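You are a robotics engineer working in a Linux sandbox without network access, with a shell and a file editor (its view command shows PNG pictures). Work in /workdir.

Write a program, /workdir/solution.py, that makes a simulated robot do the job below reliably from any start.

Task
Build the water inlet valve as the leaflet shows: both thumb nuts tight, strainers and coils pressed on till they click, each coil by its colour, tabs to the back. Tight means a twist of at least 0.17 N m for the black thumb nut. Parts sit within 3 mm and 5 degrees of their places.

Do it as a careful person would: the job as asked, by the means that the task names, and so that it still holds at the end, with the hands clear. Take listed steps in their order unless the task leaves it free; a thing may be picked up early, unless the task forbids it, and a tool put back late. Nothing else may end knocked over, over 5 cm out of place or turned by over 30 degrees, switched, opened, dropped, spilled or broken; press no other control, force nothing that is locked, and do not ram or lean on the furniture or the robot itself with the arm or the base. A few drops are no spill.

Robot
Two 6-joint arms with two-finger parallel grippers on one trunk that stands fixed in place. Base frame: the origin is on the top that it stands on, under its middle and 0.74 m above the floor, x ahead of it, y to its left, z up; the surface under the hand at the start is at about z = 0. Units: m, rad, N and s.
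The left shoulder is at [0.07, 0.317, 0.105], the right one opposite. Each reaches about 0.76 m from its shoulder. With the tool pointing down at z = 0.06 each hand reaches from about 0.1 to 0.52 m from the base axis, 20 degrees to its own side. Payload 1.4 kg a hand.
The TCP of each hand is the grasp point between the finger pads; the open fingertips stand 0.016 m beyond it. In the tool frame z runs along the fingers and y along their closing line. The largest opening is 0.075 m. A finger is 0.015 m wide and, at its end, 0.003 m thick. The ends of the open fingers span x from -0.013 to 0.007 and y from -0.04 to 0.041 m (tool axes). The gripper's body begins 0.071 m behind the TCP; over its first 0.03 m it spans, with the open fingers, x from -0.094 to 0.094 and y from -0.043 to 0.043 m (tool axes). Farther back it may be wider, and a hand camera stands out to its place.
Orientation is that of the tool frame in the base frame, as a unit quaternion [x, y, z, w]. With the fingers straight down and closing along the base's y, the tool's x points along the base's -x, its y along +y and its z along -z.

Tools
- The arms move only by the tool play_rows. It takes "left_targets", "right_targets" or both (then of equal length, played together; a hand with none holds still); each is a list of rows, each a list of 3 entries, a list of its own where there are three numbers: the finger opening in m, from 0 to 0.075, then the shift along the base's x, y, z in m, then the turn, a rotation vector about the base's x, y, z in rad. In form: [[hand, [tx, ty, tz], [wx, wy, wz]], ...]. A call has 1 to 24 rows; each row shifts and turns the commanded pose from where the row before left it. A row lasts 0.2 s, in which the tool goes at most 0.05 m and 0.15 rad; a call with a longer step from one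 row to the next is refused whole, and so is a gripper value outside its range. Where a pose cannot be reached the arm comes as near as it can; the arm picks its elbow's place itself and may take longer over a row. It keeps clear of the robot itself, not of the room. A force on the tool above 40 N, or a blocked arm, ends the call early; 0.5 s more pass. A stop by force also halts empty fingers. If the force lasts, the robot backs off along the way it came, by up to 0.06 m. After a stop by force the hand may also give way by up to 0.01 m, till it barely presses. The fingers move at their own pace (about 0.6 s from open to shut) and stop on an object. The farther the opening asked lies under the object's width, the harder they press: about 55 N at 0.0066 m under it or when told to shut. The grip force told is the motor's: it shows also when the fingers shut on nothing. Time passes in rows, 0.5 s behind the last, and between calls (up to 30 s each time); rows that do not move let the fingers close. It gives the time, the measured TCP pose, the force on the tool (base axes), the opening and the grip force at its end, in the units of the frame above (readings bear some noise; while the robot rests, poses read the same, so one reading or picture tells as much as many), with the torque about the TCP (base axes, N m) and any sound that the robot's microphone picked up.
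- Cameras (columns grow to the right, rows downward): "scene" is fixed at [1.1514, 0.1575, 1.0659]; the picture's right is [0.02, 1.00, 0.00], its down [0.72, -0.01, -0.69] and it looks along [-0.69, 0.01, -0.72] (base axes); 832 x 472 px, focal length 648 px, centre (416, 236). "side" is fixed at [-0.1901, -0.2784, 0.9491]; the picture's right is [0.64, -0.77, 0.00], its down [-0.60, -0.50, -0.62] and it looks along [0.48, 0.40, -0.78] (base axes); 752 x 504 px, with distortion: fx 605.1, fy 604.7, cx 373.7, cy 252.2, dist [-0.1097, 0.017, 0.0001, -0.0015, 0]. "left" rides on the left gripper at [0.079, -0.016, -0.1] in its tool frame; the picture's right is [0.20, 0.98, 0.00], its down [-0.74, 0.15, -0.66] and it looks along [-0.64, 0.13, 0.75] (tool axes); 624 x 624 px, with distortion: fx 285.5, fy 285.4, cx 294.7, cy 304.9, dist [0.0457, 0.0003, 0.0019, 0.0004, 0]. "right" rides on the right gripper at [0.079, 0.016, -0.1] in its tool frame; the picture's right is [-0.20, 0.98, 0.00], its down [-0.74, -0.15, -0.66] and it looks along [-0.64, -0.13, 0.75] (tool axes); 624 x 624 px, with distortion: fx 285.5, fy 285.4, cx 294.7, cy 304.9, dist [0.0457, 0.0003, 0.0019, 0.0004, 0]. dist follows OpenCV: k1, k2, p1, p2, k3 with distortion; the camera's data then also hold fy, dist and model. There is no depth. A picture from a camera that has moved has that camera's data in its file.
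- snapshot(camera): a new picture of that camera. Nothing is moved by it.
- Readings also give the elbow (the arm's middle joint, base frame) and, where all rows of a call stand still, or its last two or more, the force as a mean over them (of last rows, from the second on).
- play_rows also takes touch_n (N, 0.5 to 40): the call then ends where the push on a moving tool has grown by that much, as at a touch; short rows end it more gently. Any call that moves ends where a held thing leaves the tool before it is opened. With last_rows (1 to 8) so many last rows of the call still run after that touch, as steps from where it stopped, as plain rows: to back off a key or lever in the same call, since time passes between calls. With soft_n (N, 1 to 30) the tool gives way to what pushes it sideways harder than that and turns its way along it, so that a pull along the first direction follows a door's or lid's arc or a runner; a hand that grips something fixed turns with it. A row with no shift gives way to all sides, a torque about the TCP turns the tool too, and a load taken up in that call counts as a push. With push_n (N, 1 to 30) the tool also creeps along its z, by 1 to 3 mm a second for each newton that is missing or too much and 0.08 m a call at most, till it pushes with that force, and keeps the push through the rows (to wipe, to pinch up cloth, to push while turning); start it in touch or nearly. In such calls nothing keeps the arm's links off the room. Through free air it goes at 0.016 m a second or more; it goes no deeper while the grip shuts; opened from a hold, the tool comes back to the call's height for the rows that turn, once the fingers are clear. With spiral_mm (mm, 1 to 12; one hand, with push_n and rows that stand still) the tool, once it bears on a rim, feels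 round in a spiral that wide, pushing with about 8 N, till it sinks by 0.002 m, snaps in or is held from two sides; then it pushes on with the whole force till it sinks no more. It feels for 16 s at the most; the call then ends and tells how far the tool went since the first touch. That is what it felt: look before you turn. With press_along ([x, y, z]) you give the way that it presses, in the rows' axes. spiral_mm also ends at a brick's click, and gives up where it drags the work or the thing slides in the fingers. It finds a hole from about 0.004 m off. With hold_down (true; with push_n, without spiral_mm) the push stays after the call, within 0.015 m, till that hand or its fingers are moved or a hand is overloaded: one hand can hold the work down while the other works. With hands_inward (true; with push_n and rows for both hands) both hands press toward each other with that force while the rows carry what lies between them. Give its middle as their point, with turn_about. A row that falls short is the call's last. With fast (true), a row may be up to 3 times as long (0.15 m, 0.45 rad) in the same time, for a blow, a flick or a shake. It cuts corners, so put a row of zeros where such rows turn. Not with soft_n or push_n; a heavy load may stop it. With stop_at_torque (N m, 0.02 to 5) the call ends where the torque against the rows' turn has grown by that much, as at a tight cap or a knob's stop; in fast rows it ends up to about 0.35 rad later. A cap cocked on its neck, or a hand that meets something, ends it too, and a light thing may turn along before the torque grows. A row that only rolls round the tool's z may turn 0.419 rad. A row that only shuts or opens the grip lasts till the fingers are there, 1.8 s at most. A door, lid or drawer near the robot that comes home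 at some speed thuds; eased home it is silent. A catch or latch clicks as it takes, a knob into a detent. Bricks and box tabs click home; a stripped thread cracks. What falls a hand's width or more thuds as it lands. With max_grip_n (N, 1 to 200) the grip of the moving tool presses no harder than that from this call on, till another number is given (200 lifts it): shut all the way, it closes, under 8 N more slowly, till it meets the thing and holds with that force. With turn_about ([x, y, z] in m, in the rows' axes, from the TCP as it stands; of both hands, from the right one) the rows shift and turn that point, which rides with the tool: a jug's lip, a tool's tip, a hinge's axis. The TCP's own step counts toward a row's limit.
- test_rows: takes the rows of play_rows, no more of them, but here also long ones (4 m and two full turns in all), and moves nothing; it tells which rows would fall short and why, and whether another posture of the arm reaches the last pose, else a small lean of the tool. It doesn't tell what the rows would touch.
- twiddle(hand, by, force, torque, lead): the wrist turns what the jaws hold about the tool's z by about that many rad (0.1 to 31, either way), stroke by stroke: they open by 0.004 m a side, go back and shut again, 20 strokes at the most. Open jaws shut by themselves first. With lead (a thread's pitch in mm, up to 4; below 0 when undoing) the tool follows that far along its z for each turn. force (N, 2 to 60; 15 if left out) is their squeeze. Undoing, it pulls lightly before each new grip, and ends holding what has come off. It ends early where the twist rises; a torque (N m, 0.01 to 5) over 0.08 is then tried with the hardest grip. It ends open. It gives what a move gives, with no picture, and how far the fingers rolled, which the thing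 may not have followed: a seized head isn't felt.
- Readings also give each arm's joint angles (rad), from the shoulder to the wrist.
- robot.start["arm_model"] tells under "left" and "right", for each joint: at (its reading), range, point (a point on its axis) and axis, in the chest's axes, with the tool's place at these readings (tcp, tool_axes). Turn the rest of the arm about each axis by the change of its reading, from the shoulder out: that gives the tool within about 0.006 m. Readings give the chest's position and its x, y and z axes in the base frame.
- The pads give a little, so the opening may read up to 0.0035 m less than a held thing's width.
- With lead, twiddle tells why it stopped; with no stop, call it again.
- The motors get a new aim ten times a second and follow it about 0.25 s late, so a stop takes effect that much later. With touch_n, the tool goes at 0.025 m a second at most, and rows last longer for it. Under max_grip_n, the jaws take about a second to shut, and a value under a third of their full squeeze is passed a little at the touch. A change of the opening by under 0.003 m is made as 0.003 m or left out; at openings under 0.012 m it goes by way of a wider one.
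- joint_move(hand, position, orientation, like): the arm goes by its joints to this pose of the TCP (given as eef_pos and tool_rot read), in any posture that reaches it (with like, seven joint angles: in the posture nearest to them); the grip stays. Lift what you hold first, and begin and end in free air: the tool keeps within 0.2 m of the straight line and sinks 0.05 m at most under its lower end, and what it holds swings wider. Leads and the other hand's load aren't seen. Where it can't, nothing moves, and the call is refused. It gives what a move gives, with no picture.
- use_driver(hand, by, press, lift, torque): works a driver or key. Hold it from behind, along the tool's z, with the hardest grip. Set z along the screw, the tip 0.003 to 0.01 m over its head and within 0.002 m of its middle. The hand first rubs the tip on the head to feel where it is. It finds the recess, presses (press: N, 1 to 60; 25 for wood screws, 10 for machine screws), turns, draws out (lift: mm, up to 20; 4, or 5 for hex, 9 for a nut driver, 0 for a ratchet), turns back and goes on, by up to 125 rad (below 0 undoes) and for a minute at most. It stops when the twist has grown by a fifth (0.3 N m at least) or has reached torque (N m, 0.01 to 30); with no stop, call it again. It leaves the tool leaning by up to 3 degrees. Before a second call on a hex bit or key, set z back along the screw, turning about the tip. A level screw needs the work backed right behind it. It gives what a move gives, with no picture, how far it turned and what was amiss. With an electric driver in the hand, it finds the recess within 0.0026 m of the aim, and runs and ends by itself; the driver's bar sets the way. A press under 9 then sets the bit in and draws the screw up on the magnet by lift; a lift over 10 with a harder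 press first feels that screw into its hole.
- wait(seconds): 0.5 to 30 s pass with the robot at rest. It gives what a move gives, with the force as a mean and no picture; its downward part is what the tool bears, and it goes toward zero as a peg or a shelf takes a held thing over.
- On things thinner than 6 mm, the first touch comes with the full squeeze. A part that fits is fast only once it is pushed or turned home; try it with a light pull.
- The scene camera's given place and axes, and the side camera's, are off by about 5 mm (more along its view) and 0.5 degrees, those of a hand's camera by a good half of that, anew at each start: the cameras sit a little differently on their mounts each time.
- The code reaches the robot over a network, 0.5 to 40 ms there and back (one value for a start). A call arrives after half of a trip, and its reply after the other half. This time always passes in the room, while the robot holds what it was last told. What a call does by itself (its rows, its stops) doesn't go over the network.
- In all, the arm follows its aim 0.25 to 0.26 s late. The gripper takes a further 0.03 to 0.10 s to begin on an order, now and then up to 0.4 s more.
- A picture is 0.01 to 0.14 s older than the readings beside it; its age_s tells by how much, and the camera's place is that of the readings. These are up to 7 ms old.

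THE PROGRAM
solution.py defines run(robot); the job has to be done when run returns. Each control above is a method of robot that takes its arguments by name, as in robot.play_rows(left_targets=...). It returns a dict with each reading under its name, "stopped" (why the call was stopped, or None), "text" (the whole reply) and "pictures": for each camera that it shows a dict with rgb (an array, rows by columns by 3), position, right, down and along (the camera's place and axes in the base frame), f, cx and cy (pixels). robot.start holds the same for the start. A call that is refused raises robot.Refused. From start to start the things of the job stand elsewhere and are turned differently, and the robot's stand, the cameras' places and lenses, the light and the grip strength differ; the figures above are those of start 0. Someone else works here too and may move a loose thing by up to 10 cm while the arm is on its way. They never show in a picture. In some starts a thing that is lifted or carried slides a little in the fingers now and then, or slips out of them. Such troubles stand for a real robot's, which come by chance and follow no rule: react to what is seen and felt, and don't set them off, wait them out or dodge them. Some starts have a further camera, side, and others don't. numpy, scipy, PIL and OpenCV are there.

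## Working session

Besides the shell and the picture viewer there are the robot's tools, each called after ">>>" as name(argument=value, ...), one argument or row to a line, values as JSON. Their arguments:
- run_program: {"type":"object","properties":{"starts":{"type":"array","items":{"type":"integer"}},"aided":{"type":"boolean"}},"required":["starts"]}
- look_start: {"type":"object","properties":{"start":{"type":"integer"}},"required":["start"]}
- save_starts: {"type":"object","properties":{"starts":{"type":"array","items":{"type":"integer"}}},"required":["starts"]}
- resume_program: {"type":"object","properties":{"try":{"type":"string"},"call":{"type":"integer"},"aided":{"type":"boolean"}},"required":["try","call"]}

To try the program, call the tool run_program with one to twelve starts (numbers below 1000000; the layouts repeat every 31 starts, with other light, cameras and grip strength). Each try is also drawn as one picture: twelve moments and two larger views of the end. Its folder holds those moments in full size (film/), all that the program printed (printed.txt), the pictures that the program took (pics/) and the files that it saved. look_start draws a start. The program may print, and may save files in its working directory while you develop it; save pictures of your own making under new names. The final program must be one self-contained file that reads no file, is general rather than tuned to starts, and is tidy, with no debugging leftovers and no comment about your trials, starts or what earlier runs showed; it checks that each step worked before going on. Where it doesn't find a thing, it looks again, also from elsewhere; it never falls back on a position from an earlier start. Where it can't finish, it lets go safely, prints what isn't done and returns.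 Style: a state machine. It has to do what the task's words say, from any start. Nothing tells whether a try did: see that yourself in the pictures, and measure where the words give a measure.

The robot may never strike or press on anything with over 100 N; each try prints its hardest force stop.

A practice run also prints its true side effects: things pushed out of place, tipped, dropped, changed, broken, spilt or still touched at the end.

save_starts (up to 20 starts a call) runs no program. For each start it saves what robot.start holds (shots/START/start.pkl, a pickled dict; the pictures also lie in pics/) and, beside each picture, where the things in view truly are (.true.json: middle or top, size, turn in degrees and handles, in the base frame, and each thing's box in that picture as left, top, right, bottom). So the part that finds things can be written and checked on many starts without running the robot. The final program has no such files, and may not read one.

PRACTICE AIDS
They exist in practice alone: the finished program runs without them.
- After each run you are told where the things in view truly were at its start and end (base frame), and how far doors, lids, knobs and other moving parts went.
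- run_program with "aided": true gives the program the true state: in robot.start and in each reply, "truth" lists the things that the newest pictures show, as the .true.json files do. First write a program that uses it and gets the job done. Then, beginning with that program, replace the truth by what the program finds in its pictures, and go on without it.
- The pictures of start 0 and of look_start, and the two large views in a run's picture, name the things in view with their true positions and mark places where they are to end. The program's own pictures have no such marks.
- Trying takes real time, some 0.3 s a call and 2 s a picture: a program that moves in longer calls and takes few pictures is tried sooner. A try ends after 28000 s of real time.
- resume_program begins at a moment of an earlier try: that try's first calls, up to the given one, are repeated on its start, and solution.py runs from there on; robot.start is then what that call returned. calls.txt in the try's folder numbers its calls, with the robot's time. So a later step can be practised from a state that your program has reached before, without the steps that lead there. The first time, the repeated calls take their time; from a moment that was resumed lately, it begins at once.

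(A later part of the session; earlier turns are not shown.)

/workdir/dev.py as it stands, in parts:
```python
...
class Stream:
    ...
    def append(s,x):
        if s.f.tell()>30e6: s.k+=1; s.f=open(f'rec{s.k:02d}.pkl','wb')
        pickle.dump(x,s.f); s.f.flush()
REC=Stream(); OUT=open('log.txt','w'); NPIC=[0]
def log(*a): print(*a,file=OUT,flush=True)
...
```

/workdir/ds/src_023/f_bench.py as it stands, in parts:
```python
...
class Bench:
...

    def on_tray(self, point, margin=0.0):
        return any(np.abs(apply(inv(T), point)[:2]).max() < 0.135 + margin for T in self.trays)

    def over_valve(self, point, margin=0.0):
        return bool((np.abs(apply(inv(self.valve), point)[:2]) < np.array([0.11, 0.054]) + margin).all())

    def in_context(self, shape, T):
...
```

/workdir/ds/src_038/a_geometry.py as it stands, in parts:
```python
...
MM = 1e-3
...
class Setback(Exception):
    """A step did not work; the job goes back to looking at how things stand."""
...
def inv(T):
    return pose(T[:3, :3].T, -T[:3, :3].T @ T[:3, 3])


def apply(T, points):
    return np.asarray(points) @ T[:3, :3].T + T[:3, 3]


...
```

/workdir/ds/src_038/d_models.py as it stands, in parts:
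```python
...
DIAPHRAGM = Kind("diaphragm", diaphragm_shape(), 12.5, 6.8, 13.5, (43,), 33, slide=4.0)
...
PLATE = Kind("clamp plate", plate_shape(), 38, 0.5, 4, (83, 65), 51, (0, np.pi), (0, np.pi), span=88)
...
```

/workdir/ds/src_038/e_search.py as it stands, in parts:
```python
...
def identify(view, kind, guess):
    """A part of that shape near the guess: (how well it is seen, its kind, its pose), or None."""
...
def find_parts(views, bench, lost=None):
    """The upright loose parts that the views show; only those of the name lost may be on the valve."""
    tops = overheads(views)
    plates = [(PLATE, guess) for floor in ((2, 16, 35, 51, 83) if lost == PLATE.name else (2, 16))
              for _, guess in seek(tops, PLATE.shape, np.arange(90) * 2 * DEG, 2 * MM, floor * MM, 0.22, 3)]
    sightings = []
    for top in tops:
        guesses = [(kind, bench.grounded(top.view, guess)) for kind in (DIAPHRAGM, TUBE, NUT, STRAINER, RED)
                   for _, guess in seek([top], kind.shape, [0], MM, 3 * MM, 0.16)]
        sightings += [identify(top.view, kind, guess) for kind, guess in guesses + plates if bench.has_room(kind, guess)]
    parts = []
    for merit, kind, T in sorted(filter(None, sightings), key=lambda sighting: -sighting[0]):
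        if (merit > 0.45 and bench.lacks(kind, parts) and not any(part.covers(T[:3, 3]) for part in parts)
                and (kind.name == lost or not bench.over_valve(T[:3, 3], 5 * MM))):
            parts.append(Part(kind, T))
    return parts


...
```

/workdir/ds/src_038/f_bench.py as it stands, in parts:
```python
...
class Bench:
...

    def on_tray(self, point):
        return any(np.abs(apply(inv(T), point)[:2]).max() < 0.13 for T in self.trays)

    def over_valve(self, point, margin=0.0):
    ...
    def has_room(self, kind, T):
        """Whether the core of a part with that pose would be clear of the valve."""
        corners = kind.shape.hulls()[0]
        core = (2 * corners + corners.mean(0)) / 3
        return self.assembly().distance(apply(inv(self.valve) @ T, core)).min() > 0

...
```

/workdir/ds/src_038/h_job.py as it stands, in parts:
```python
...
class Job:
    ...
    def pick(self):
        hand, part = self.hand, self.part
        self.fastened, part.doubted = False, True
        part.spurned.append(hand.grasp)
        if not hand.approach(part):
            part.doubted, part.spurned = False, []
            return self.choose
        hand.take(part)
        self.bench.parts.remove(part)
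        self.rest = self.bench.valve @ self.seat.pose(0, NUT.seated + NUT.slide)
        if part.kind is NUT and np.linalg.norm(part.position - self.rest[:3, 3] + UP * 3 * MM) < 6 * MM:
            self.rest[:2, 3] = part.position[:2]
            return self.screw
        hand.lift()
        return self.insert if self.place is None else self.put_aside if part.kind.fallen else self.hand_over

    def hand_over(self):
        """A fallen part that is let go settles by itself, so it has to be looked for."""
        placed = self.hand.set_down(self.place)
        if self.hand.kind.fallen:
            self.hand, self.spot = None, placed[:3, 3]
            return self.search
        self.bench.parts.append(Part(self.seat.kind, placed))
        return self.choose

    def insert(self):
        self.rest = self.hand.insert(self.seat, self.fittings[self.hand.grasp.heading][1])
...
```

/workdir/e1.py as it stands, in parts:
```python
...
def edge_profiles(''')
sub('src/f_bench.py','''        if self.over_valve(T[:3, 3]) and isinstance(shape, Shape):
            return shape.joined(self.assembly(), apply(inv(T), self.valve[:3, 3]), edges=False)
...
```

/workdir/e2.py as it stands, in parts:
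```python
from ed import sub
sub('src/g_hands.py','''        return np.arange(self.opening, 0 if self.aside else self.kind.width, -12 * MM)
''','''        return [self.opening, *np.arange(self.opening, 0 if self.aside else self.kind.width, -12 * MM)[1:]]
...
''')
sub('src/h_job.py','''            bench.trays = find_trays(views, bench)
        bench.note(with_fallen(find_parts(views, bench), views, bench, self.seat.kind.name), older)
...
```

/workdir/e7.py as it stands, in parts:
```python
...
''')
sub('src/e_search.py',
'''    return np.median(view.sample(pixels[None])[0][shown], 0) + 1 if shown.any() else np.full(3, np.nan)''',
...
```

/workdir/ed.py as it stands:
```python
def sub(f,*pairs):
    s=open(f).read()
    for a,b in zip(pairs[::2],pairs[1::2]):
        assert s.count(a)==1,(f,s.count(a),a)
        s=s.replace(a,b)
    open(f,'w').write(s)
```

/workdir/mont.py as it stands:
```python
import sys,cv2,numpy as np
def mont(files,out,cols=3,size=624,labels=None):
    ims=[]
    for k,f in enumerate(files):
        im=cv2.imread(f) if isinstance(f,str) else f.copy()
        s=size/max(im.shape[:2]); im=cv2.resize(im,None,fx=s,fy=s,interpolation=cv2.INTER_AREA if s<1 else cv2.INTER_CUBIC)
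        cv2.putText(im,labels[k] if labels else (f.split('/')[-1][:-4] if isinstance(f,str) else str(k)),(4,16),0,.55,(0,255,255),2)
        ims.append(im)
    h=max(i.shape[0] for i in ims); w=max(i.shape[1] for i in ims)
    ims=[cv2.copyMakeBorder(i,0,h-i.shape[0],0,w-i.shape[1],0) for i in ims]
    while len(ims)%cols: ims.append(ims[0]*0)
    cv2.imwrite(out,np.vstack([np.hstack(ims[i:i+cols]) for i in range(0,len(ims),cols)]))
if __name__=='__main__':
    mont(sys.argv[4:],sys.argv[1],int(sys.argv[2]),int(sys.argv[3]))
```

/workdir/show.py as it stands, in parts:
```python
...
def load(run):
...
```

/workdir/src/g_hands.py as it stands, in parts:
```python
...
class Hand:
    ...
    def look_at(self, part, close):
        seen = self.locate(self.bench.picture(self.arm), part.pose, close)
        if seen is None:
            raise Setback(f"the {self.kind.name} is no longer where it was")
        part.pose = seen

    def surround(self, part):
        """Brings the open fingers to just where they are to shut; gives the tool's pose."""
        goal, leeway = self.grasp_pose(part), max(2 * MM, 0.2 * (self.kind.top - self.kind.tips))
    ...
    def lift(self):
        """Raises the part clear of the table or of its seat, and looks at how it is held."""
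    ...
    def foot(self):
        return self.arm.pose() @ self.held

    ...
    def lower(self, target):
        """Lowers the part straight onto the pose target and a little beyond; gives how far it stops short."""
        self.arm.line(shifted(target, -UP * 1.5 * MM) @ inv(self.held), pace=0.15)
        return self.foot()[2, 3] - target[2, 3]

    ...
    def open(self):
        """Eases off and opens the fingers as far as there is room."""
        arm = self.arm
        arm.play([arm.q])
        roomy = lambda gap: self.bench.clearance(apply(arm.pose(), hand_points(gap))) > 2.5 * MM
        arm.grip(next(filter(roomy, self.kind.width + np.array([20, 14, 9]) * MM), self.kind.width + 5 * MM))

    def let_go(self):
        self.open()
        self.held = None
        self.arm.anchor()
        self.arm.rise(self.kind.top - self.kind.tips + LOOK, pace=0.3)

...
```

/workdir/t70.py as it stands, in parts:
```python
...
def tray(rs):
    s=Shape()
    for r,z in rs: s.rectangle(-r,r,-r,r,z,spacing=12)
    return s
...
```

View /workdir/v/s.png

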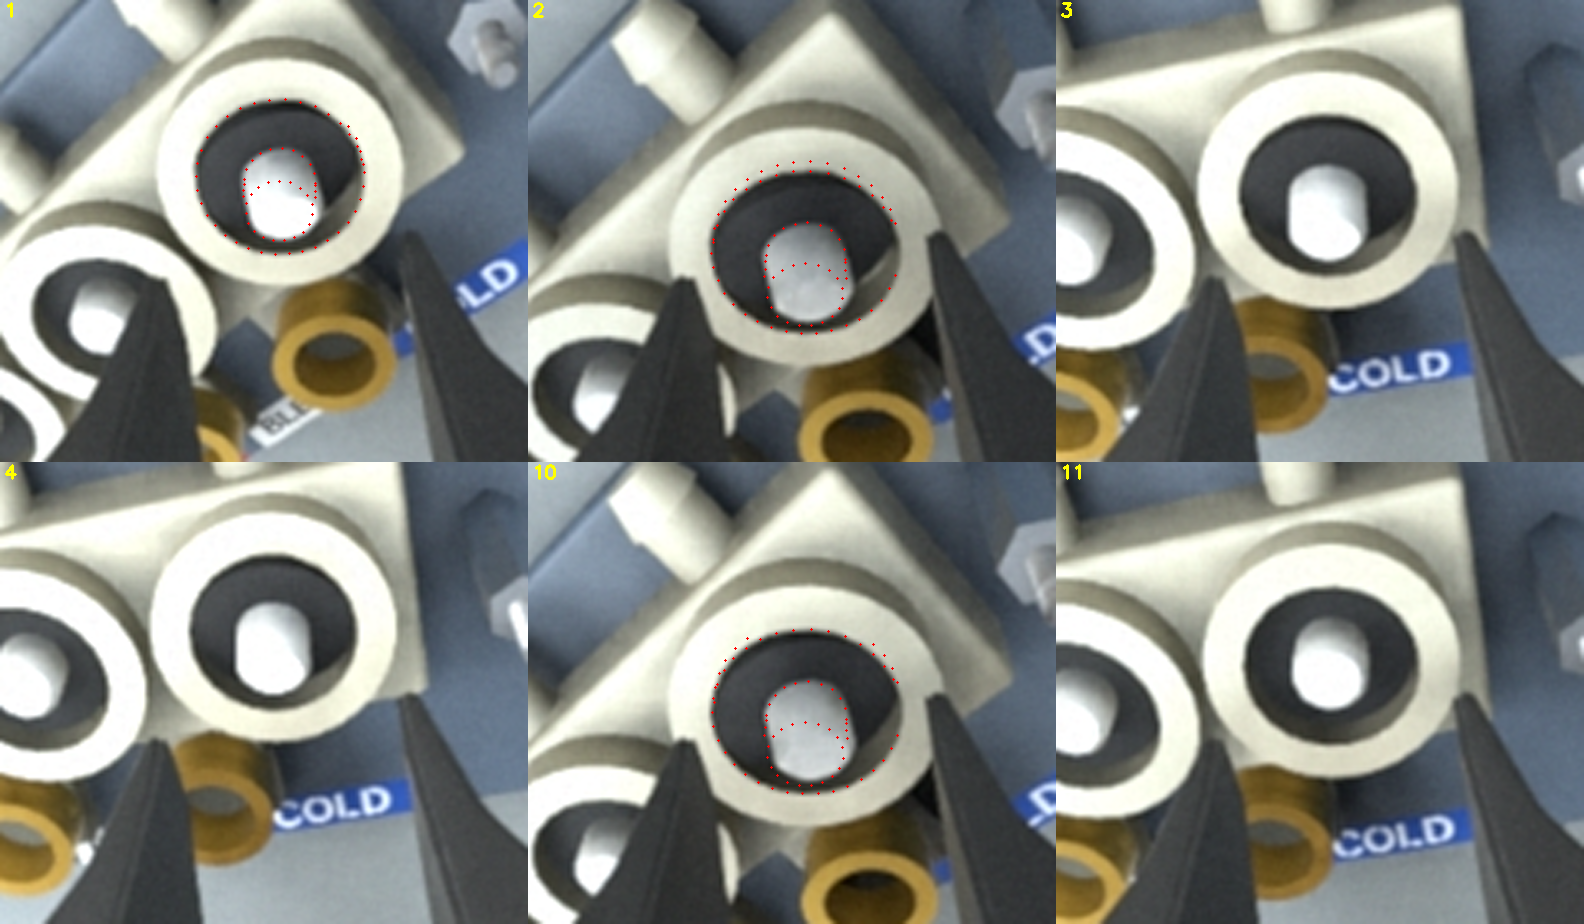

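```bash
cd /workdir && python - <<'EOF'
from ed import sub
sub('src/g_hands.py','''            raise Setback(f"the {self.kind.name} is no longer where it was")
        part.pose = seen
''','''            raise Setback(f"the {self.kind.name} is no longer where it was")
        if self.kind is DIAPHRAGM:  # askew in a bowl, it passes for being level with the rim
            seen[2, 3] = min(seen[2, 3], 38.5 * MM)
        part.pose = seen
''')
EOF
STEPS=1 python mkres.py 038_start360 470
```

```text
resume at call 473 state choose
```

>>> resume_program(
  try="038_start360",
  call=473,
  aided=true,
)

```text
start 360: the program ran to its end; ended at 587 s after 30 calls; force stops 0; side effects: none; picture: runs/040_start360/film.png
truly, at the start (base frame, m): valve body middle [0.271, -0.047, 0.033], turned -178.0 degrees; diaphragm middle [0.177, 0.315, 0.007], turned 85.0 degrees; guide tube middle [0.326, 0.33, 0.027], turned -90.0 degrees; diaphragm middle [0.262, 0.414, 0.007], turned 104.0 degrees; guide tube middle [0.326, 0.26, 0.027], turned -90.0 degrees; diaphragm middle [0.256, 0.19, 0.011], turned -90.0 degrees; guide tube middle [0.326, 0.19, 0.027], turned -90.0 degrees; clamp plate middle [0.348, -0.28, 0.018], turned -89.0 degrees; black thumb nut middle [0.414, -0.22, 0.011], turned -89.0 degrees; strainer middle [0.396, 0.275, 0.013], turned -90.0 degrees; black thumb nut middle [0.415, -0.3, 0.011], turned -89.0 degrees; strainer middle [0.396, 0.205, 0.013], turned -90.0 degrees; red coil middle [0.248, -0.311, 0.019], turned 167.0 degrees; white coil middle [0.225, -0.369, 0.019], turned 80.0 degrees; blue coil middle [0.253, -0.21, 0.019], turned -89.0 degrees; seal tray middle [0.334, 0.26, 0.007], turned -90.0 degrees
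truly, at the end (base frame, m): valve body middle [0.271, -0.047, 0.033], turned -178.0 degrees; diaphragm middle [0.272, -0.062, 0.04], turned 102.0 degrees; guide tube middle [0.326, 0.33, 0.027], turned -90.0 degrees; diaphragm middle [0.225, -0.063, 0.04], turned -34.0 degrees; guide tube middle [0.326, 0.26, 0.027], turned -90.0 degrees; diaphragm middle [0.317, -0.059, 0.04], turned -102.0 degrees; guide tube middle [0.326, 0.19, 0.027], turned -90.0 degrees; clamp plate middle [0.348, -0.28, 0.018], turned -89.0 degrees; black thumb nut middle [0.414, -0.22, 0.011], turned -89.0 degrees; strainer middle [0.396, 0.275, 0.013], turned -90.0 degrees; black thumb nut middle [0.415, -0.3, 0.011], turned -89.0 degrees; strainer middle [0.396, 0.205, 0.013], turned -90.0 degrees; red coil middle [0.248, -0.311, 0.019], turned 167.0 degrees; white coil middle [0.225, -0.369, 0.019], turned 80.0 degrees; blue coil middle [0.253, -0.21, 0.019], turned -89.0 degrees; coil tray middle [0.328, -0.281, 0.008], turned -89.0 degrees
Setback: the fingers did not close on the diaphragm.
Not done: guide tube at -46 mm, guide tube at +0 mm, guide tube at +46 mm, clamp plate at +0 mm, thumb nut at -88 mm, thumb nut at +88 mm, strainer at -23 mm, strainer at +23 mm, red coil at -46 mm, white coil at +0 mm, blue coil at +46 mm.
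```

```bash
cd /workdir && cut -c1-170 runs/040_start360/log.txt | grep -v "valve q" | head -50
```

```text
===== diaphragm at +46 mm call 475 t 0 wall 1 right part [218.26 -65.43  41.71] heading 240 lean 0 cost 0.89 place None
   fit#1 screened q=0.78 n=76 at [216.71 -65.38  43.05] tilt 1.5 moved [-0.66 -0.66  1.34] [ 0.07 -0.45 -0.01]
   fit#2 screened q=0.63 n=58 at [215.33 -67.28  43.83] tilt 1.7 moved [-2.55 -3.33  5.33] [-0.01 -0.38 -0.01]
   settle True calls=3 from [-1.08 -1.12 -4.43] [ 0.15 -0.09 -0.03] to [ 0.04  0.52 -0.53] [-0.12  0.09  0.05]
   settle True calls=4 from [ 0.14  2.19 -4.4 ] [0.28 0.17 0.05] to [-0.16 -0.01 -0.46] [ 0.21 -0.16  0.07]
SETBACK in take: the fingers did not close on the diaphragm [call 492 pic 2] 
 INSEAT 3 [0.33 0.09 0.7 ] [-0.57  0.07  0.  ]
   truth diaphragm [46.53 14.38 40.  ] yaw 144 tilt 0
calls 503 pictures 3 t 587.3 cpu 2.006183581 wall 33.272083044052124 MB 173
```

```bash
cd /workdir && cat src/c_vision.py
```

```text
# ------------------------------------------------------------------------ pictures and outlines

class View:
    """A picture, its lens, where the camera stood and which pixels the gripper hides."""

    def __init__(self, picture):
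        self.rgb = np.asarray(picture["rgb"])
        self.focal = np.array([picture["f"], picture.get("fy", picture["f"])])
        self.centre = np.array([picture["cx"], picture["cy"]]) - 0.5
        self.dist = np.array(picture.get("dist", np.zeros(5)), float)
        axes = np.transpose([picture["right"], picture["down"], picture["along"]])
        self.camera = pose(Rotation.from_matrix(axes).as_matrix(), picture["position"])
        self.hidden = np.zeros(self.rgb.shape[:2], np.uint8)

    @property
    def tint(self):
        """The picture's colour cast, as it shows on the grey gripper at its foot."""
        rows, columns = self.hidden.shape
        grey = self.rgb[-rows // 5:-rows // 25, columns // 3:-columns // 3].mean((0, 1)) + 1
        return grey / grey.mean()

    def project(self, points):
        p = apply(inv(self.camera), points)
        x, y = (np.clip(p[..., k] / np.maximum(p[..., 2], 1e-3), -1.8, 1.8) for k in (0, 1))
        k1, k2, p1, p2, k3 = self.dist
        r = x * x + y * y
        gain = 1 + r * (k1 + r * (k2 + r * k3))
        return np.stack([x * gain + 2 * p1 * x * y + p2 * (r + 2 * x * x),
                         y * gain + p1 * (r + 2 * y * y) + 2 * p2 * x * y], -1) * self.focal + self.centre

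    def ray(self, pixel):
        """The direction in which a pixel looks."""
        lens = np.array([[self.focal[0], 0, self.centre[0]], [0, self.focal[1], self.centre[1]], [0, 0, 1]])
        flat = np.r_[cv2.undistortPoints(np.array(pixel, float).reshape(1, 1, 2), lens, self.dist).ravel(), 1]
        return self.camera[:3, :3] @ flat / np.linalg.norm(flat)

    def at_height(self, pixel, height):
        """The point at that height which a pixel shows."""
        ray = self.ray(pixel)
        return self.camera[:3, 3] + ray * (height - self.camera[2, 3]) / min(ray[2], -1e-3)

    def sees(self, pixels):
        rows, columns = self.hidden.shape
        x, y = np.rint(pixels[..., 0]).astype(int), np.rint(pixels[..., 1]).astype(int)
        inside = (x >= 3) & (x < columns - 3) & (y >= 3) & (y < rows - 3)
        return inside & (self.hidden[np.clip(y, 0, rows - 1), np.clip(x, 0, columns - 1)] == 0)

    def sample(self, pixels):
        pixels = pixels.astype(np.float32)
        return cv2.remap(smoothed(self), pixels[..., 0], pixels[..., 1], cv2.INTER_CUBIC,
                         borderMode=cv2.BORDER_REPLICATE)

    def hide(self, hulls, T):
        """Marks the pixels behind convex bodies, given by their corners in the frame T."""
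        for corners in hulls:
            outline = cv2.convexHull(np.rint(self.project(apply(T, corners))).astype(np.int32))
            cv2.fillConvexPoly(self.hidden, outline, 1)
            cv2.polylines(self.hidden, [outline], True, 1, 5)


@lru_cache(maxsize=2)
def smoothed(view):
    return cv2.GaussianBlur(view.rgb.astype(np.float32), (0, 0), 0.7)


class Shape:
    """A thing's sharp edges, and the upright cylinders and boxes that it consists of."""

    def __init__(self):
        self.points, self.tangents = np.zeros((0, 3)), np.zeros((0, 3))
        self.cylinders, self.boxes, self.walls = [], [], []

    def edge(self, points, tangents):
        self.points = np.vstack([self.points, points * MM])
        self.tangents = np.vstack([self.tangents, tangents])

    def circle(self, x, y, z, radius):
        count = int(10 + 1.8 * radius)
        angle = (np.arange(count) + 0.5) * 2 * np.pi / count
        cos, sin = np.cos(angle), np.sin(angle)
        self.edge(np.c_[x + radius * cos, y + radius * sin, z + 0 * cos], np.c_[-sin, cos, 0 * cos])

    def line(self, a, b, count):
        step = np.subtract(b, a).astype(float)
        self.edge(a + np.outer(np.arange(1, count + 1) / (count + 1), step),
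                  np.tile(step / np.linalg.norm(step), (count, 1)))

    def rectangle(self, x0, x1, y0, y1, z, spacing=7):
        corners = [(x0, y0, z), (x1, y0, z), (x1, y1, z), (x0, y1, z), (x0, y0, z)]
        for a, b in zip(corners, corners[1:]):
            self.line(a, b, int(apart(a, b) / spacing) + 1)

    def cylinder(self, x, y, z0, z1, radius, bore=0.0, wall=0):
        """A solid; wall is the number of points on each of its two upright outlines."""
        self.cylinders.append(np.array([x, y, z0, z1, radius, bore]) * MM)
        if wall:
            self.walls.append((self.cylinders[-1], wall))

    def box(self, x0, x1, y0, y1, z0, z1):
        self.boxes.append(np.array([[x0, y0, z0], [x1, y1, z1]]) * MM)

    def joined(self, other, position, edges=True):
        """This shape with another that stands, unturned, at position; without edges it is only in the way."""
        shape, shift = copy(self), np.r_[position, position[2], 0, 0]
        shape.cylinders = self.cylinders + [cylinder + shift for cylinder in other.cylinders]
        shape.boxes = self.boxes + [box + position for box in other.boxes]
        if edges:
            shape.points = np.vstack([self.points, other.points + position])
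            shape.tangents = np.vstack([self.tangents, other.tangents])
            shape.walls = self.walls + [(cylinder + shift, count) for cylinder, count in other.walls]
        return shape

    def squashed(self, direction, share):
        """The same shape with its edges drawn in along a direction."""
        shape = copy(self)
        shape.points = self.points - share * np.outer(self.points @ direction, direction)
        return shape

    def hulls(self):
        """The corners of each solid."""
        angle = np.arange(16) * np.pi / 8
        hulls = [np.vstack([np.c_[x + r * np.cos(angle), y + r * np.sin(angle), z + 0 * angle] for z in (z0, z1)])
                 for x, y, z0, z1, r, _ in self.cylinders]
        return hulls + [np.array(np.meshgrid(*box.T)).reshape(3, -1).T for box in self.boxes]

    def distance(self, points):
        """From each point to the nearest solid; negative inside."""
        excesses = [np.maximum(low - points, points - high) for low, high in self.boxes]
        for x, y, z0, z1, radius, bore in self.cylinders:
            r = np.hypot(points[:, 0] - x, points[:, 1] - y)
            excesses.append(np.c_[np.maximum(r - radius, bore - r if bore else -1),
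                                  np.maximum(z0 - points[:, 2], points[:, 2] - z1)])
        return np.min([np.linalg.norm(np.maximum(e, 0), axis=1) + np.minimum(e.max(1), 0) for e in excesses], 0)

    def hides(self, points, eye, skin=0.2 * MM):
        """Which points a solid hides from the eye."""
        way = eye - points
        way[np.abs(way) < 1e-9] = 1e-9
        level = (way[:, :2] ** 2).sum(1)
        hidden = np.zeros(len(points), bool)
        for x, y, z0, z1, radius, bore in self.cylinders:
            ends = (np.array([[z0 + skin], [z1 - skin]]) - points[:, 2]) / way[:, 2]
            enter, leave = np.maximum(ends.min(0), 0), np.minimum(ends.max(0), 1)
            off = points[:, :2] - [x, y]
            nearest = np.clip(-(off * way[:, :2]).sum(1) / level, enter, leave)
            r = np.linalg.norm(off + np.array([nearest, enter, leave])[..., None] * way[:, :2], axis=2)
            hidden |= (leave > enter) & (r[0] < radius - skin) & (r[1:].max(0) > bore + skin)
        for low, high in self.boxes:
            ends = np.array([low + skin - points, high - skin - points]) / way
            hidden |= np.maximum(ends.min(0).max(1), 0) < np.minimum(ends.max(0).min(1), 1)
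        return hidden

    def outline(self, view, T):
        """The edge points that the view shows: in the shape's frame, as pixels, and their normals."""
        eye = apply(inv(T), view.camera[:3, 3])
        points, tangents = [self.points], [self.tangents]
        for (x, y, z0, z1, radius, _), count in self.walls:
            toward = np.arctan2(eye[1] - y, eye[0] - x)
            spread = np.arccos(min(1.0, radius / apart(eye, (x, y))))
            z = np.linspace(z0, z1, count + 2)[1:-1]
            for angle in (toward - spread, toward + spread):
                points.append(np.c_[x + radius * np.cos(angle) + 0 * z, y + radius * np.sin(angle) + 0 * z, z])
                tangents.append(np.tile(UP, (count, 1)))
        points, tangents = np.vstack(points), np.vstack(tangents)
        pixels = view.project(apply(T, points))
        along = view.project(apply(T, points + 1e-4 * tangents)) - pixels
        along /= np.linalg.norm(along, axis=1)[:, None] + 1e-12
        shown = view.sees(pixels) & ~self.hides(points, eye)
        return points[shown], pixels[shown], np.c_[-along[:, 1], along[:, 0]][shown]


@dataclass
class Tipped:
    """A shape that has fallen over; lie is its pose in an upright frame on the table."""
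    shape: Shape
    lie: np.ndarray

    def hulls(self):
        return [apply(self.lie, corners) for corners in self.shape.hulls()]

    def distance(self, points):
        return self.shape.distance(apply(inv(self.lie), points))

    def hides(self, points, eye):
        return self.shape.hides(apply(inv(self.lie), points), apply(inv(self.lie), eye))

    def outline(self, view, T):
        """Thinned out where circles are seen edge on, lest any straight edge should match them."""
        points, pixels, normals = self.shape.outline(view, T @ self.lie)
        kept = np.unique(np.rint(pixels / 3) @ [1, 1000], return_index=True)[1]
        return apply(self.lie, points[kept]), pixels[kept], normals[kept]


@dataclass
class Screened:
    """A shape with another in the way of the view; beside is that one's pose, counted from this one's foot."""
    shape: Shape
    screen: Shape
    beside: np.ndarray

    def outline(self, view, T):
        points, pixels, normals = self.shape.outline(view, T)
        frame = inv(shifted(self.beside, T[:3, 3]))
        shown = ~self.screen.hides(apply(frame @ T, points), apply(frame, view.camera[:3, 3]))
        return points[shown], pixels[shown], normals[shown]


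def edge_profiles(view, pixels, normals, reach):
    """Offsets along the normals, in half pixels, with the step of colour at each of them."""
    offsets = np.arange(-reach - 1, reach + 1.01, 0.5)
    grid = pixels[:, None] + offsets[:, None] * normals[:, None]
    along = np.c_[normals[:, 1], -normals[:, 0]][:, None]
    colours = (view.sample(grid) + view.sample(grid + along) + view.sample(grid - along)) / 3
    return offsets[1:-1], colours[:, 2:] - colours[:, :-2]


def nearest_edges(view, pixels, normals, width):
    """How far along its normal each pixel's edge lies, and how distinct that edge is (0 to 1)."""
    offsets, steps = edge_profiles(view, pixels, normals, int(2.5 * width + 1))
    slope = np.linalg.norm(steps, axis=2) / np.sqrt(3)
    inner = slope[:, 1:-1]
    peaks = (inner >= slope[:, :-2]) & (inner > slope[:, 2:])
    merit = np.where(peaks, inner / (inner + 6) * np.exp(-0.5 * (offsets[1:-1] / width) ** 2), 0)
    index, best = np.arange(len(slope)), merit.argmax(1)
    a, b, c = (slope[index, best + k] for k in range(3))
    offset = offsets[best + 1] + 0.5 * np.clip(0.5 * (a - c) / np.minimum(a - 2 * b + c, -1e-6), -0.5, 0.5)
    return offset, np.where(merit[index, best] > 0, b * b / (b * b + 25), 0)


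@dataclass
class Fit:
    pose: np.ndarray
    quality: float  # the share of the outline that lies on edges
    count: int      # outline points in view


def best_of(fits):
    return max(fits, key=lambda found: found.quality)


def fit(view, shape, guess, spread, pivot=(0, 0, 0), widths=(3, 2, 1.5, 1, 1), start=None):
    """Moves a shape onto the picture's edges.

    spread holds the doubts about guess: three turns about pivot and three shifts, in its own axes.
    """
    place = lambda x: stepped(guess @ pose(None, pivot), x) @ pose(None, np.negative(pivot))
    x = np.zeros(6) if start is None else start
    prior = np.asarray(spread, float) ** -2
    for width in widths:
        points, pixels, normals = shape.outline(view, place(x))
        if len(points) < 12:
            return Fit(guess, 0.0, len(points))
        offset, weight = nearest_edges(view, pixels, normals, width)
        J = np.stack([((view.project(apply(place(x + 1e-5 * e), points)) - pixels) * normals).sum(1) / 1e-5
                      for e in np.eye(6)], 1)
        change = np.zeros(6)
        for _ in range(4):
            w = 3 * weight / (1 + ((offset - J @ change) / (0.4 * width)) ** 2)
            change = np.linalg.solve(J.T @ (J * w[:, None]) + np.diag(prior), J.T @ (w * offset) - prior * x)
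        x = x + change
    return Fit(place(x), float((weight * (np.abs(offset - J @ change) < 0.8)).mean()), len(points))


def edge_maps(image, blur):
    """Eight pictures that tell how clear an edge across each of eight directions is."""
    gx, gy = cv2.Sobel(image, -1, 1, 0) / 8, cv2.Sobel(image, -1, 0, 1) / 8
    mean = np.full((1, 3), 1 / 3, np.float32)
    xx, xy, yy = (cv2.transform(product, mean) for product in (gx * gx, gx * gy, gy * gy))
    scale = (np.sqrt(xx + yy) + 4) ** 2
    maps = []
    for angle in np.arange(8, dtype=np.float32) * np.float32(np.pi / 8):
        cos, sin = np.cos(angle), np.sin(angle)
        share = np.maximum(cos * cos * xx + 2 * cos * sin * xy + sin * sin * yy, 0) / scale
        maps.append(cv2.GaussianBlur(share * np.sqrt(share), (0, 0), blur))
    return maps


def direction_bins(normals):
    return np.rint(np.arctan2(normals[:, 1], normals[:, 0]) * 8 / np.pi).astype(int) % 8


@lru_cache(maxsize=1)
def padded_edge_maps(view):
    return [np.pad(edges * (view.hidden == 0), 80) for edges in edge_maps(smoothed(view), 1.5)]


def best_shift(view, pixels, normals, reach):
    """The shift of an outline, up to reach pixels, that lays it best on edges, and its score."""
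    maps, total = padded_edge_maps(view), np.zeros((2 * reach + 1, 2 * reach + 1), np.float32)
    for (x, y), k in zip(np.rint(pixels).astype(int) + 80 - reach, direction_bins(normals)):
        total += maps[k][y:y + 2 * reach + 1, x:x + 2 * reach + 1]
    y, x = np.unravel_index(total.argmax(), total.shape)
    return np.array([x, y]) - reach, total.max() / (len(pixels) + 10)


def snap(view, shape, guesses, reach):
    """The guess, shifted level, whose outline lies best on edges."""
    best, best_score = guesses[0], 0.0
    for guess in guesses:
        points, pixels, normals = shape.outline(view, guess)
        if len(points) < 12:
            continue
        shift, score = best_shift(view, pixels, normals, reach)
        if score > best_score:
            middle = apply(guess, points.mean(0))
            moved = view.at_height(view.project(middle) + shift, middle[2]) - middle
            best, best_score = shifted(guess, moved), score
    return best
```

```bash
cd /workdir && cat > t112.py <<'EOF'
import glob,re,sys,pickle,numpy as np
from show import load
out=[]
for d in sorted(glob.glob('runs/03[568]_*')):
    run=d[5:]; REC,F,S=load(run)
    idx=[i for i,r in enumerate(REC) if r[0]=='snapshot']
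    cur=None;taken=False
    for l in open(d+'/log.txt',errors='ignore'):
        if l.startswith('====='): cur=l.split(' at ')[0][6:]
        if l.startswith(' TAKEN'): taken=True
        m=re.match(r' HELD (\d+)',l)
        if m and taken:
            taken=False; n=int(m[1]); i=idx[n-1]; side=REC[i][1]['camera']; r=REC[i-1][2]
            out.append(dict(run=run,kind=cur,n=n,F=r[side+'_wrist_force'],M=r[side+'_ft_torque'],pos=r[side+'_eef_pos'],dz=r[side+'_eef_pos'][2]-REC[i-2][2][side+'_eef_pos'][2]))
pickle.dump(out,open('lifts.pkl','wb'))
print(len(out),np.percentile([o['F'][2] for o in out],[0,1,5,25,50,75,95,100]))
for o in sorted(out,key=lambda o:o['F'][2])[:14]: print(o)
print([ (o['F'],o['M'],o['dz']) for o in out if o['run']=='036_start312' and 'red' in o['kind']])
EOF
python t112.py; grep -a -E "=====|SETBACK|TAKEN|HELD" runs/036_start312/log.txt | tail -28 | cut -c1-150
```

```text
494 [-5.7 -4.9 -3.7 -2.1 -1.5 -0.9  0.1  3.1]
{'run': '036_start312', 'kind': 'red coil', 'n': 140, 'F': [-0.9, 0.2, -5.7], 'M': [-0.04, 0.14, -0.02], 'pos': [0.154, -0.3925, 0.0552], 'dz': 0.0187}
{'run': '036_start312', 'kind': 'red coil', 'n': 160, 'F': [0.0, 2.0, -5.7], 'M': [-0.13, 0.0, -0.06], 'pos': [0.2125, -0.3875, 0.0563], 'dz': 0.018600000000000005}
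{'run': '036_start312', 'kind': 'red coil', 'n': 150, 'F': [1.7, 0.7, -5.0], 'M': [-0.11, 0.03, -0.05], 'pos': [0.2111, -0.39, 0.0571], 'dz': 0.019699999999999995}
{'run': '036_start312', 'kind': 'red coil', 'n': 145, 'F': [-0.4, 0.5, -4.9], 'M': [-0.09, 0.04, -0.03], 'pos': [0.2098, -0.3866, 0.0553], 'dz': 0.0191}
{'run': '036_start316', 'kind': 'clamp plate', 'n': 77, 'F': [-1.6, -0.9, -4.9], 'M': [0.02, -0.07, -0.02], 'pos': [0.3484, -0.0908, 0.0432], 'dz': 0.015000000000000003}
{'run': '038_start354', 'kind': 'clamp plate', 'n': 91, 'F': [0.0, 0.2, -4.9], 'M': [-0.01, -0.05, -0.02], 'pos': [0.1602, -0.0229, 0.0373], 'dz': 0.0149}
{'run': '038_start353', 'kind': 'clamp plate', 'n': 105, 'F': [2.1, 0.5, -4.7], 'M': [-0.01, 0.0, 0.02], 'pos': [0.3528, -0.1028, 0.0422], 'dz': 0.0142}
{'run': '038_start355', 'kind': 'clamp plate', 'n': 104, 'F': [0.1, 0.7, -4.7], 'M': [-0.06, 0.02, -0.05], 'pos': [0.1422, 0.0043, 0.0375], 'dz': 0.0174}
{'run': '036_start312', 'kind': 'red coil', 'n': 165, 'F': [0.9, -0.4, -4.6], 'M': [-0.09, 0.05, -0.03], 'pos': [0.2126, -0.3871, 0.0559], 'dz': 0.0186}
{'run': '038_start351', 'kind': 'clamp plate', 'n': 101, 'F': [0.6, 0.6, -4.6], 'M': [-0.09, 0.02, 0.03], 'pos': [0.1252, -0.0053, 0.0367], 'dz': 0.016800000000000002}
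{'run': '036_start311', 'kind': 'clamp plate', 'n': 85, 'F': [2.2, 1.3, -4.5], 'M': [-0.05, -0.05, 0.02], 'pos': [0.3538, -0.0981, 0.0426], 'dz': 0.012999999999999998}
{'run': '036_start312', 'kind': 'red coil', 'n': 155, 'F': [-0.3, -0.3, -4.5], 'M': [-0.09, 0.04, -0.04], 'pos': [0.2129, -0.3887, 0.0553], 'dz': 0.0187}
{'run': '036_start314', 'kind': 'clamp plate', 'n': 76, 'F': [-0.8, 1.9, -4.5], 'M': [-0.04, -0.05, -0.01], 'pos': [0.1243, -0.02, 0.0363], 'dz': 0.0161}
{'run': '036_start316', 'kind': 'clamp plate', 'n': 81, 'F': [0.3, 0.0, -4.5], 'M': [-0.03, -0.01, -0.02], 'pos': [0.1397, 0.0052, 0.0355], 'dz': 0.016999999999999998}
[([-0.9, 0.2, -5.7], [-0.04, 0.14, -0.02], 0.0187), ([-0.4, 0.5, -4.9], [-0.09, 0.04, -0.03], 0.0191), ([1.7, 0.7, -5.0], [-0.11, 0.03, -0.05], 0.019699999999999995), ([-0.3, -0.3, -4.5], [-0.09, 0.04, -0.04], 0.0187), ([0.0, 2.0, -5.7], [-0.13, 0.0, -0.06], 0.018600000000000005), ([0.9, -0.4, -4.6], [-0.09, 0.05, -0.03], 0.0186)]
 HELD 129 [-0.02  0.16 26.09] by [ 0.1   0.33 -0.33] [-0.14  0.39  0.01]
===== strainer at +23 mm call 1059 t 1535.5 wall 2128 right part [170.07   9.55   0.2 ] heading 60 lean 0 cost 0.00 place None
 TAKEN gap 0.023 held [ 0.7   0.08 27.43] tilt 0.6
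 HELD 133 [ 0.47  0.06 27.79] by [-0.23 -0.02  0.36] [-0.4  -0.13  0.  ]
===== red coil at -46 mm call 1119 t 1603.5 wall 2227 right part [ 160.84 -400.51    6.33] heading 90 lean 0 cost 0.84 place None
 TAKEN gap 0.0312 held [-0.99  0.42 29.09] tilt 2.2
 HELD 140 [-1.65  0.32 29.72] by [-0.66 -0.09  0.62] [ 0.47 -1.36 -0.22]
SETBACK in insert: the red coil slipped out of the fingers [call 1134 pic 140] 
===== red coil at -46 mm call 1153 t 1643.6 wall 2296 right part [ 212.87 -390.64    7.55] heading 90 lean 0 cost 0.14 place None
 TAKEN gap 0.0312 held [-0.15  0.49 29.55] tilt 1.9
 HELD 145 [-0.49  0.41 29.74] by [-0.34 -0.08  0.19] [ 0.58 -1.79 -0.17]
SETBACK in insert: the red coil slipped out of the fingers [call 1166 pic 145] 
===== red coil at -46 mm call 1186 t 1691.6 wall 2366 right part [ 215.88 -392.21    2.44] heading 90 lean 0 cost 0.13 place None
 TAKEN gap 0.0312 held [ 0.44  0.41 30.76] tilt 1.7
 HELD 150 [ 0.02  0.4  30.52] by [-0.42 -0.   -0.24] [ 0.52 -2.11  0.22]
SETBACK in insert: the red coil slipped out of the fingers [call 1199 pic 150] 
===== red coil at -46 mm call 1219 t 1736.8 wall 2433 right part [ 218.47 -392.8     7.39] heading 90 lean 0 cost 0.13 place None
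 TAKEN gap 0.0312 held [-0.31  0.39 29.74] tilt 1.7
 HELD 155 [-0.84  0.36 29.92] by [-0.54 -0.03  0.19] [ 0.54 -1.93 -0.2 ]
SETBACK in insert: the red coil slipped out of the fingers [call 1232 pic 155] 
===== red coil at -46 mm call 1251 t 1781.2 wall 2496 right part [ 217.29 -390.64    2.35] heading 90 lean 0 cost 0.13 place None
 TAKEN gap 0.0308 held [ 0.04  0.23 30.89] tilt 1.7
 HELD 160 [-0.44  0.32 30.96] by [-0.47  0.09  0.07] [ 0.17 -1.96 -0.07]
SETBACK in insert: the red coil slipped out of the fingers [call 1264 pic 160] 
===== red coil at -46 mm call 1283 t 1824.1 wall 2560 right part [ 215.82 -391.15    5.88] heading 90 lean 0 cost 0.13 place None
 TAKEN gap 0.0312 held [-0.3   0.46 30.2 ] tilt 1.6
 HELD 165 [-0.68  0.44 30.24] by [-0.39 -0.01  0.04] [ 0.54 -1.44 -0.03]
SETBACK in insert: the red coil slipped out of the fingers [call 1295 pic 165] 
```

```bash
cd /workdir && python - <<'EOF'
import pickle,numpy as np
o=pickle.load(open('lifts.pkl','rb'))
a=[x for x in o if x['kind']!='clamp plate' and not (x['run']=='036_start312' and 'red' in x['kind'])]
print(np.percentile([x['F'][2] for x in a],[0,1,5,25,50,75,95,100]))
for x in sorted(a,key=lambda o:o['F'][2])[:8]: print(x)
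EOF
python show.py 036_start312 139,140 1.3 - x
```

```text
[-3.7   -3.216 -2.69  -1.9   -1.4   -0.8    0.19   3.1  ]
{'run': '035_start102', 'kind': 'guide tube', 'n': 74, 'F': [-5.3, -9.9, -3.7], 'M': [0.04, -0.01, 0.0], 'pos': [0.2648, 0.1557, 0.0802], 'dz': 0.02629999999999999}
{'run': '035_start133', 'kind': 'guide tube', 'n': 79, 'F': [-1.7, -5.8, -3.5], 'M': [0.08, 0.0, 0.01], 'pos': [0.1776, 0.0546, 0.0659], 'dz': 0.019200000000000002}
{'run': '036_start332', 'kind': 'blue coil', 'n': 150, 'F': [-0.7, 1.7, -3.5], 'M': [0.0, -0.01, 0.03], 'pos': [0.252, -0.0332, 0.0574], 'dz': 0.019000000000000003}
{'run': '036_start339', 'kind': 'red coil', 'n': 170, 'F': [-5.2, 9.5, -3.5], 'M': [-0.02, -0.04, -0.02], 'pos': [0.2568, -0.11, 0.0679], 'dz': 0.027300000000000005}
{'run': '035_start40', 'kind': 'red coil', 'n': 188, 'F': [-0.4, 1.0, -3.3], 'M': [-0.04, -0.03, -0.01], 'pos': [0.2014, -0.3867, 0.0566], 'dz': 0.022199999999999998}
{'run': '036_start325', 'kind': 'guide tube', 'n': 70, 'F': [-3.0, -8.2, -3.1], 'M': [0.02, -0.01, 0.02], 'pos': [0.2767, 0.135, 0.0713], 'dz': 0.0264}
{'run': '035_start102', 'kind': 'diaphragm', 'n': 34, 'F': [-2.3, -8.9, -3.0], 'M': [0.08, -0.01, -0.02], 'pos': [0.1896, 0.1592, 0.0641], 'dz': 0.026400000000000007}
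{'run': '035_start133', 'kind': 'red coil', 'n': 154, 'F': [-1.2, -2.1, -3.0], 'M': [0.05, 0.03, 0.02], 'pos': [0.1837, -0.1568, 0.0602], 'dz': 0.022399999999999996}
```

View /workdir/v/s.png

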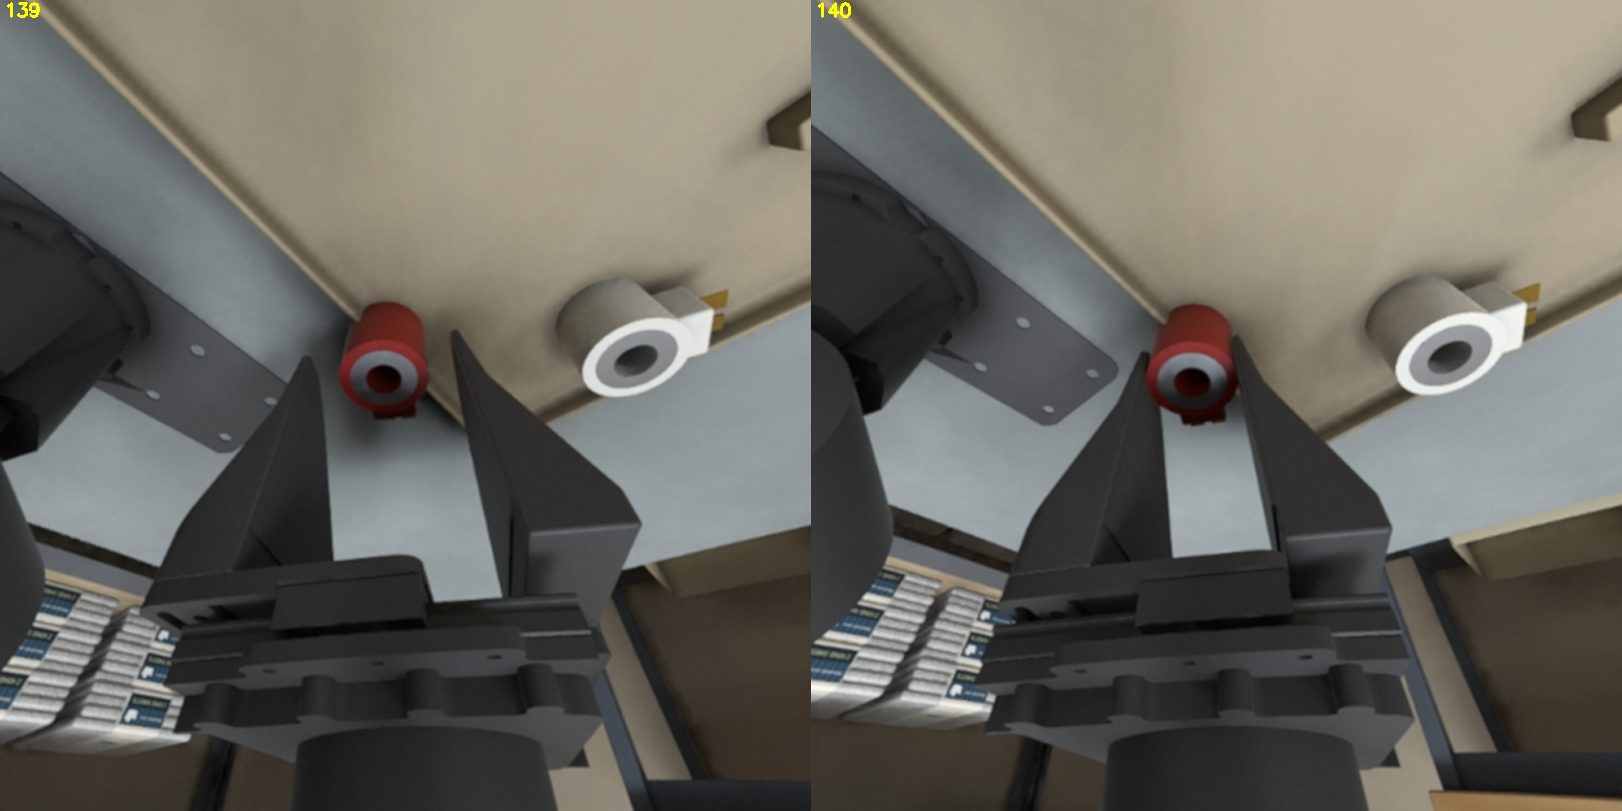

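```bash
cd /workdir && python - <<'EOF'
from ed import sub
sub('src/f_bench.py','''    def on_tray(self, point):
        return any(np.abs(apply(inv(T), point)[:2]).max() < 0.13 for T in self.trays)
''','''    def on_tray(self, point, margin=0.0):
        return any(np.abs(apply(inv(T), point)[:2]).max() < 0.13 + margin for T in self.trays)

    def on_rim(self, point):
        return self.on_tray(point, 0.02) and not self.on_tray(point, -0.02)
''')
sub('src/g_hands.py','''    @property
    def pivot(self):''','''    def jammed(self):
        """Whether the load tells that the part, just lifted off a tray's rim, takes the tray along."""
        return self.kind is not PLATE and self.arm.force[2] < -4 and self.bench.on_rim(self.foot()[:3, 3])

    @property
    def pivot(self):''')
sub('src/h_job.py','''        hand.lift()
        return self.insert if self.place is None else self.put_aside if part.kind.fallen else self.hand_over
''','''        hand.lift()
        if hand.jammed():
            return self.put_back
        return self.insert if self.place is None else self.put_aside if part.kind.fallen else self.hand_over

    def put_back(self):
        """A jammed part is tried once more with another grasp, but it is not forced."""
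        print(f"The {self.seat.kind.name} is jammed on the rim of its tray.")
        self.hand.lower(self.part.pose)
        self.hand.let_go()
        self.bench.parts.append(self.part)
        return self.choose if len(self.part.spurned) < 2 else self.withdraw
''')
sub('src/e_search.py','''        sightings += [identify(top.view, kind, guess) for kind, guess in guesses + plates if bench.has_room(kind, guess)]
''','''        sightings += [identify(top.view, kind, T) for kind, T in guesses + plates if bench.has_room(kind, T)]
''')
EOF
cp -r src ds/src_041; ./mk.sh; python smoke.py 028_start52 130 2>&1 | tail -2; for l in 21 23 24 26 27 28 30 2 19 17 8 15; do echo -n "$((372+l)), "; done
```

```text
smoke ok
393, 395, 396, 398, 399, 400, 402, 374, 391, 389, 380, 387, 
```

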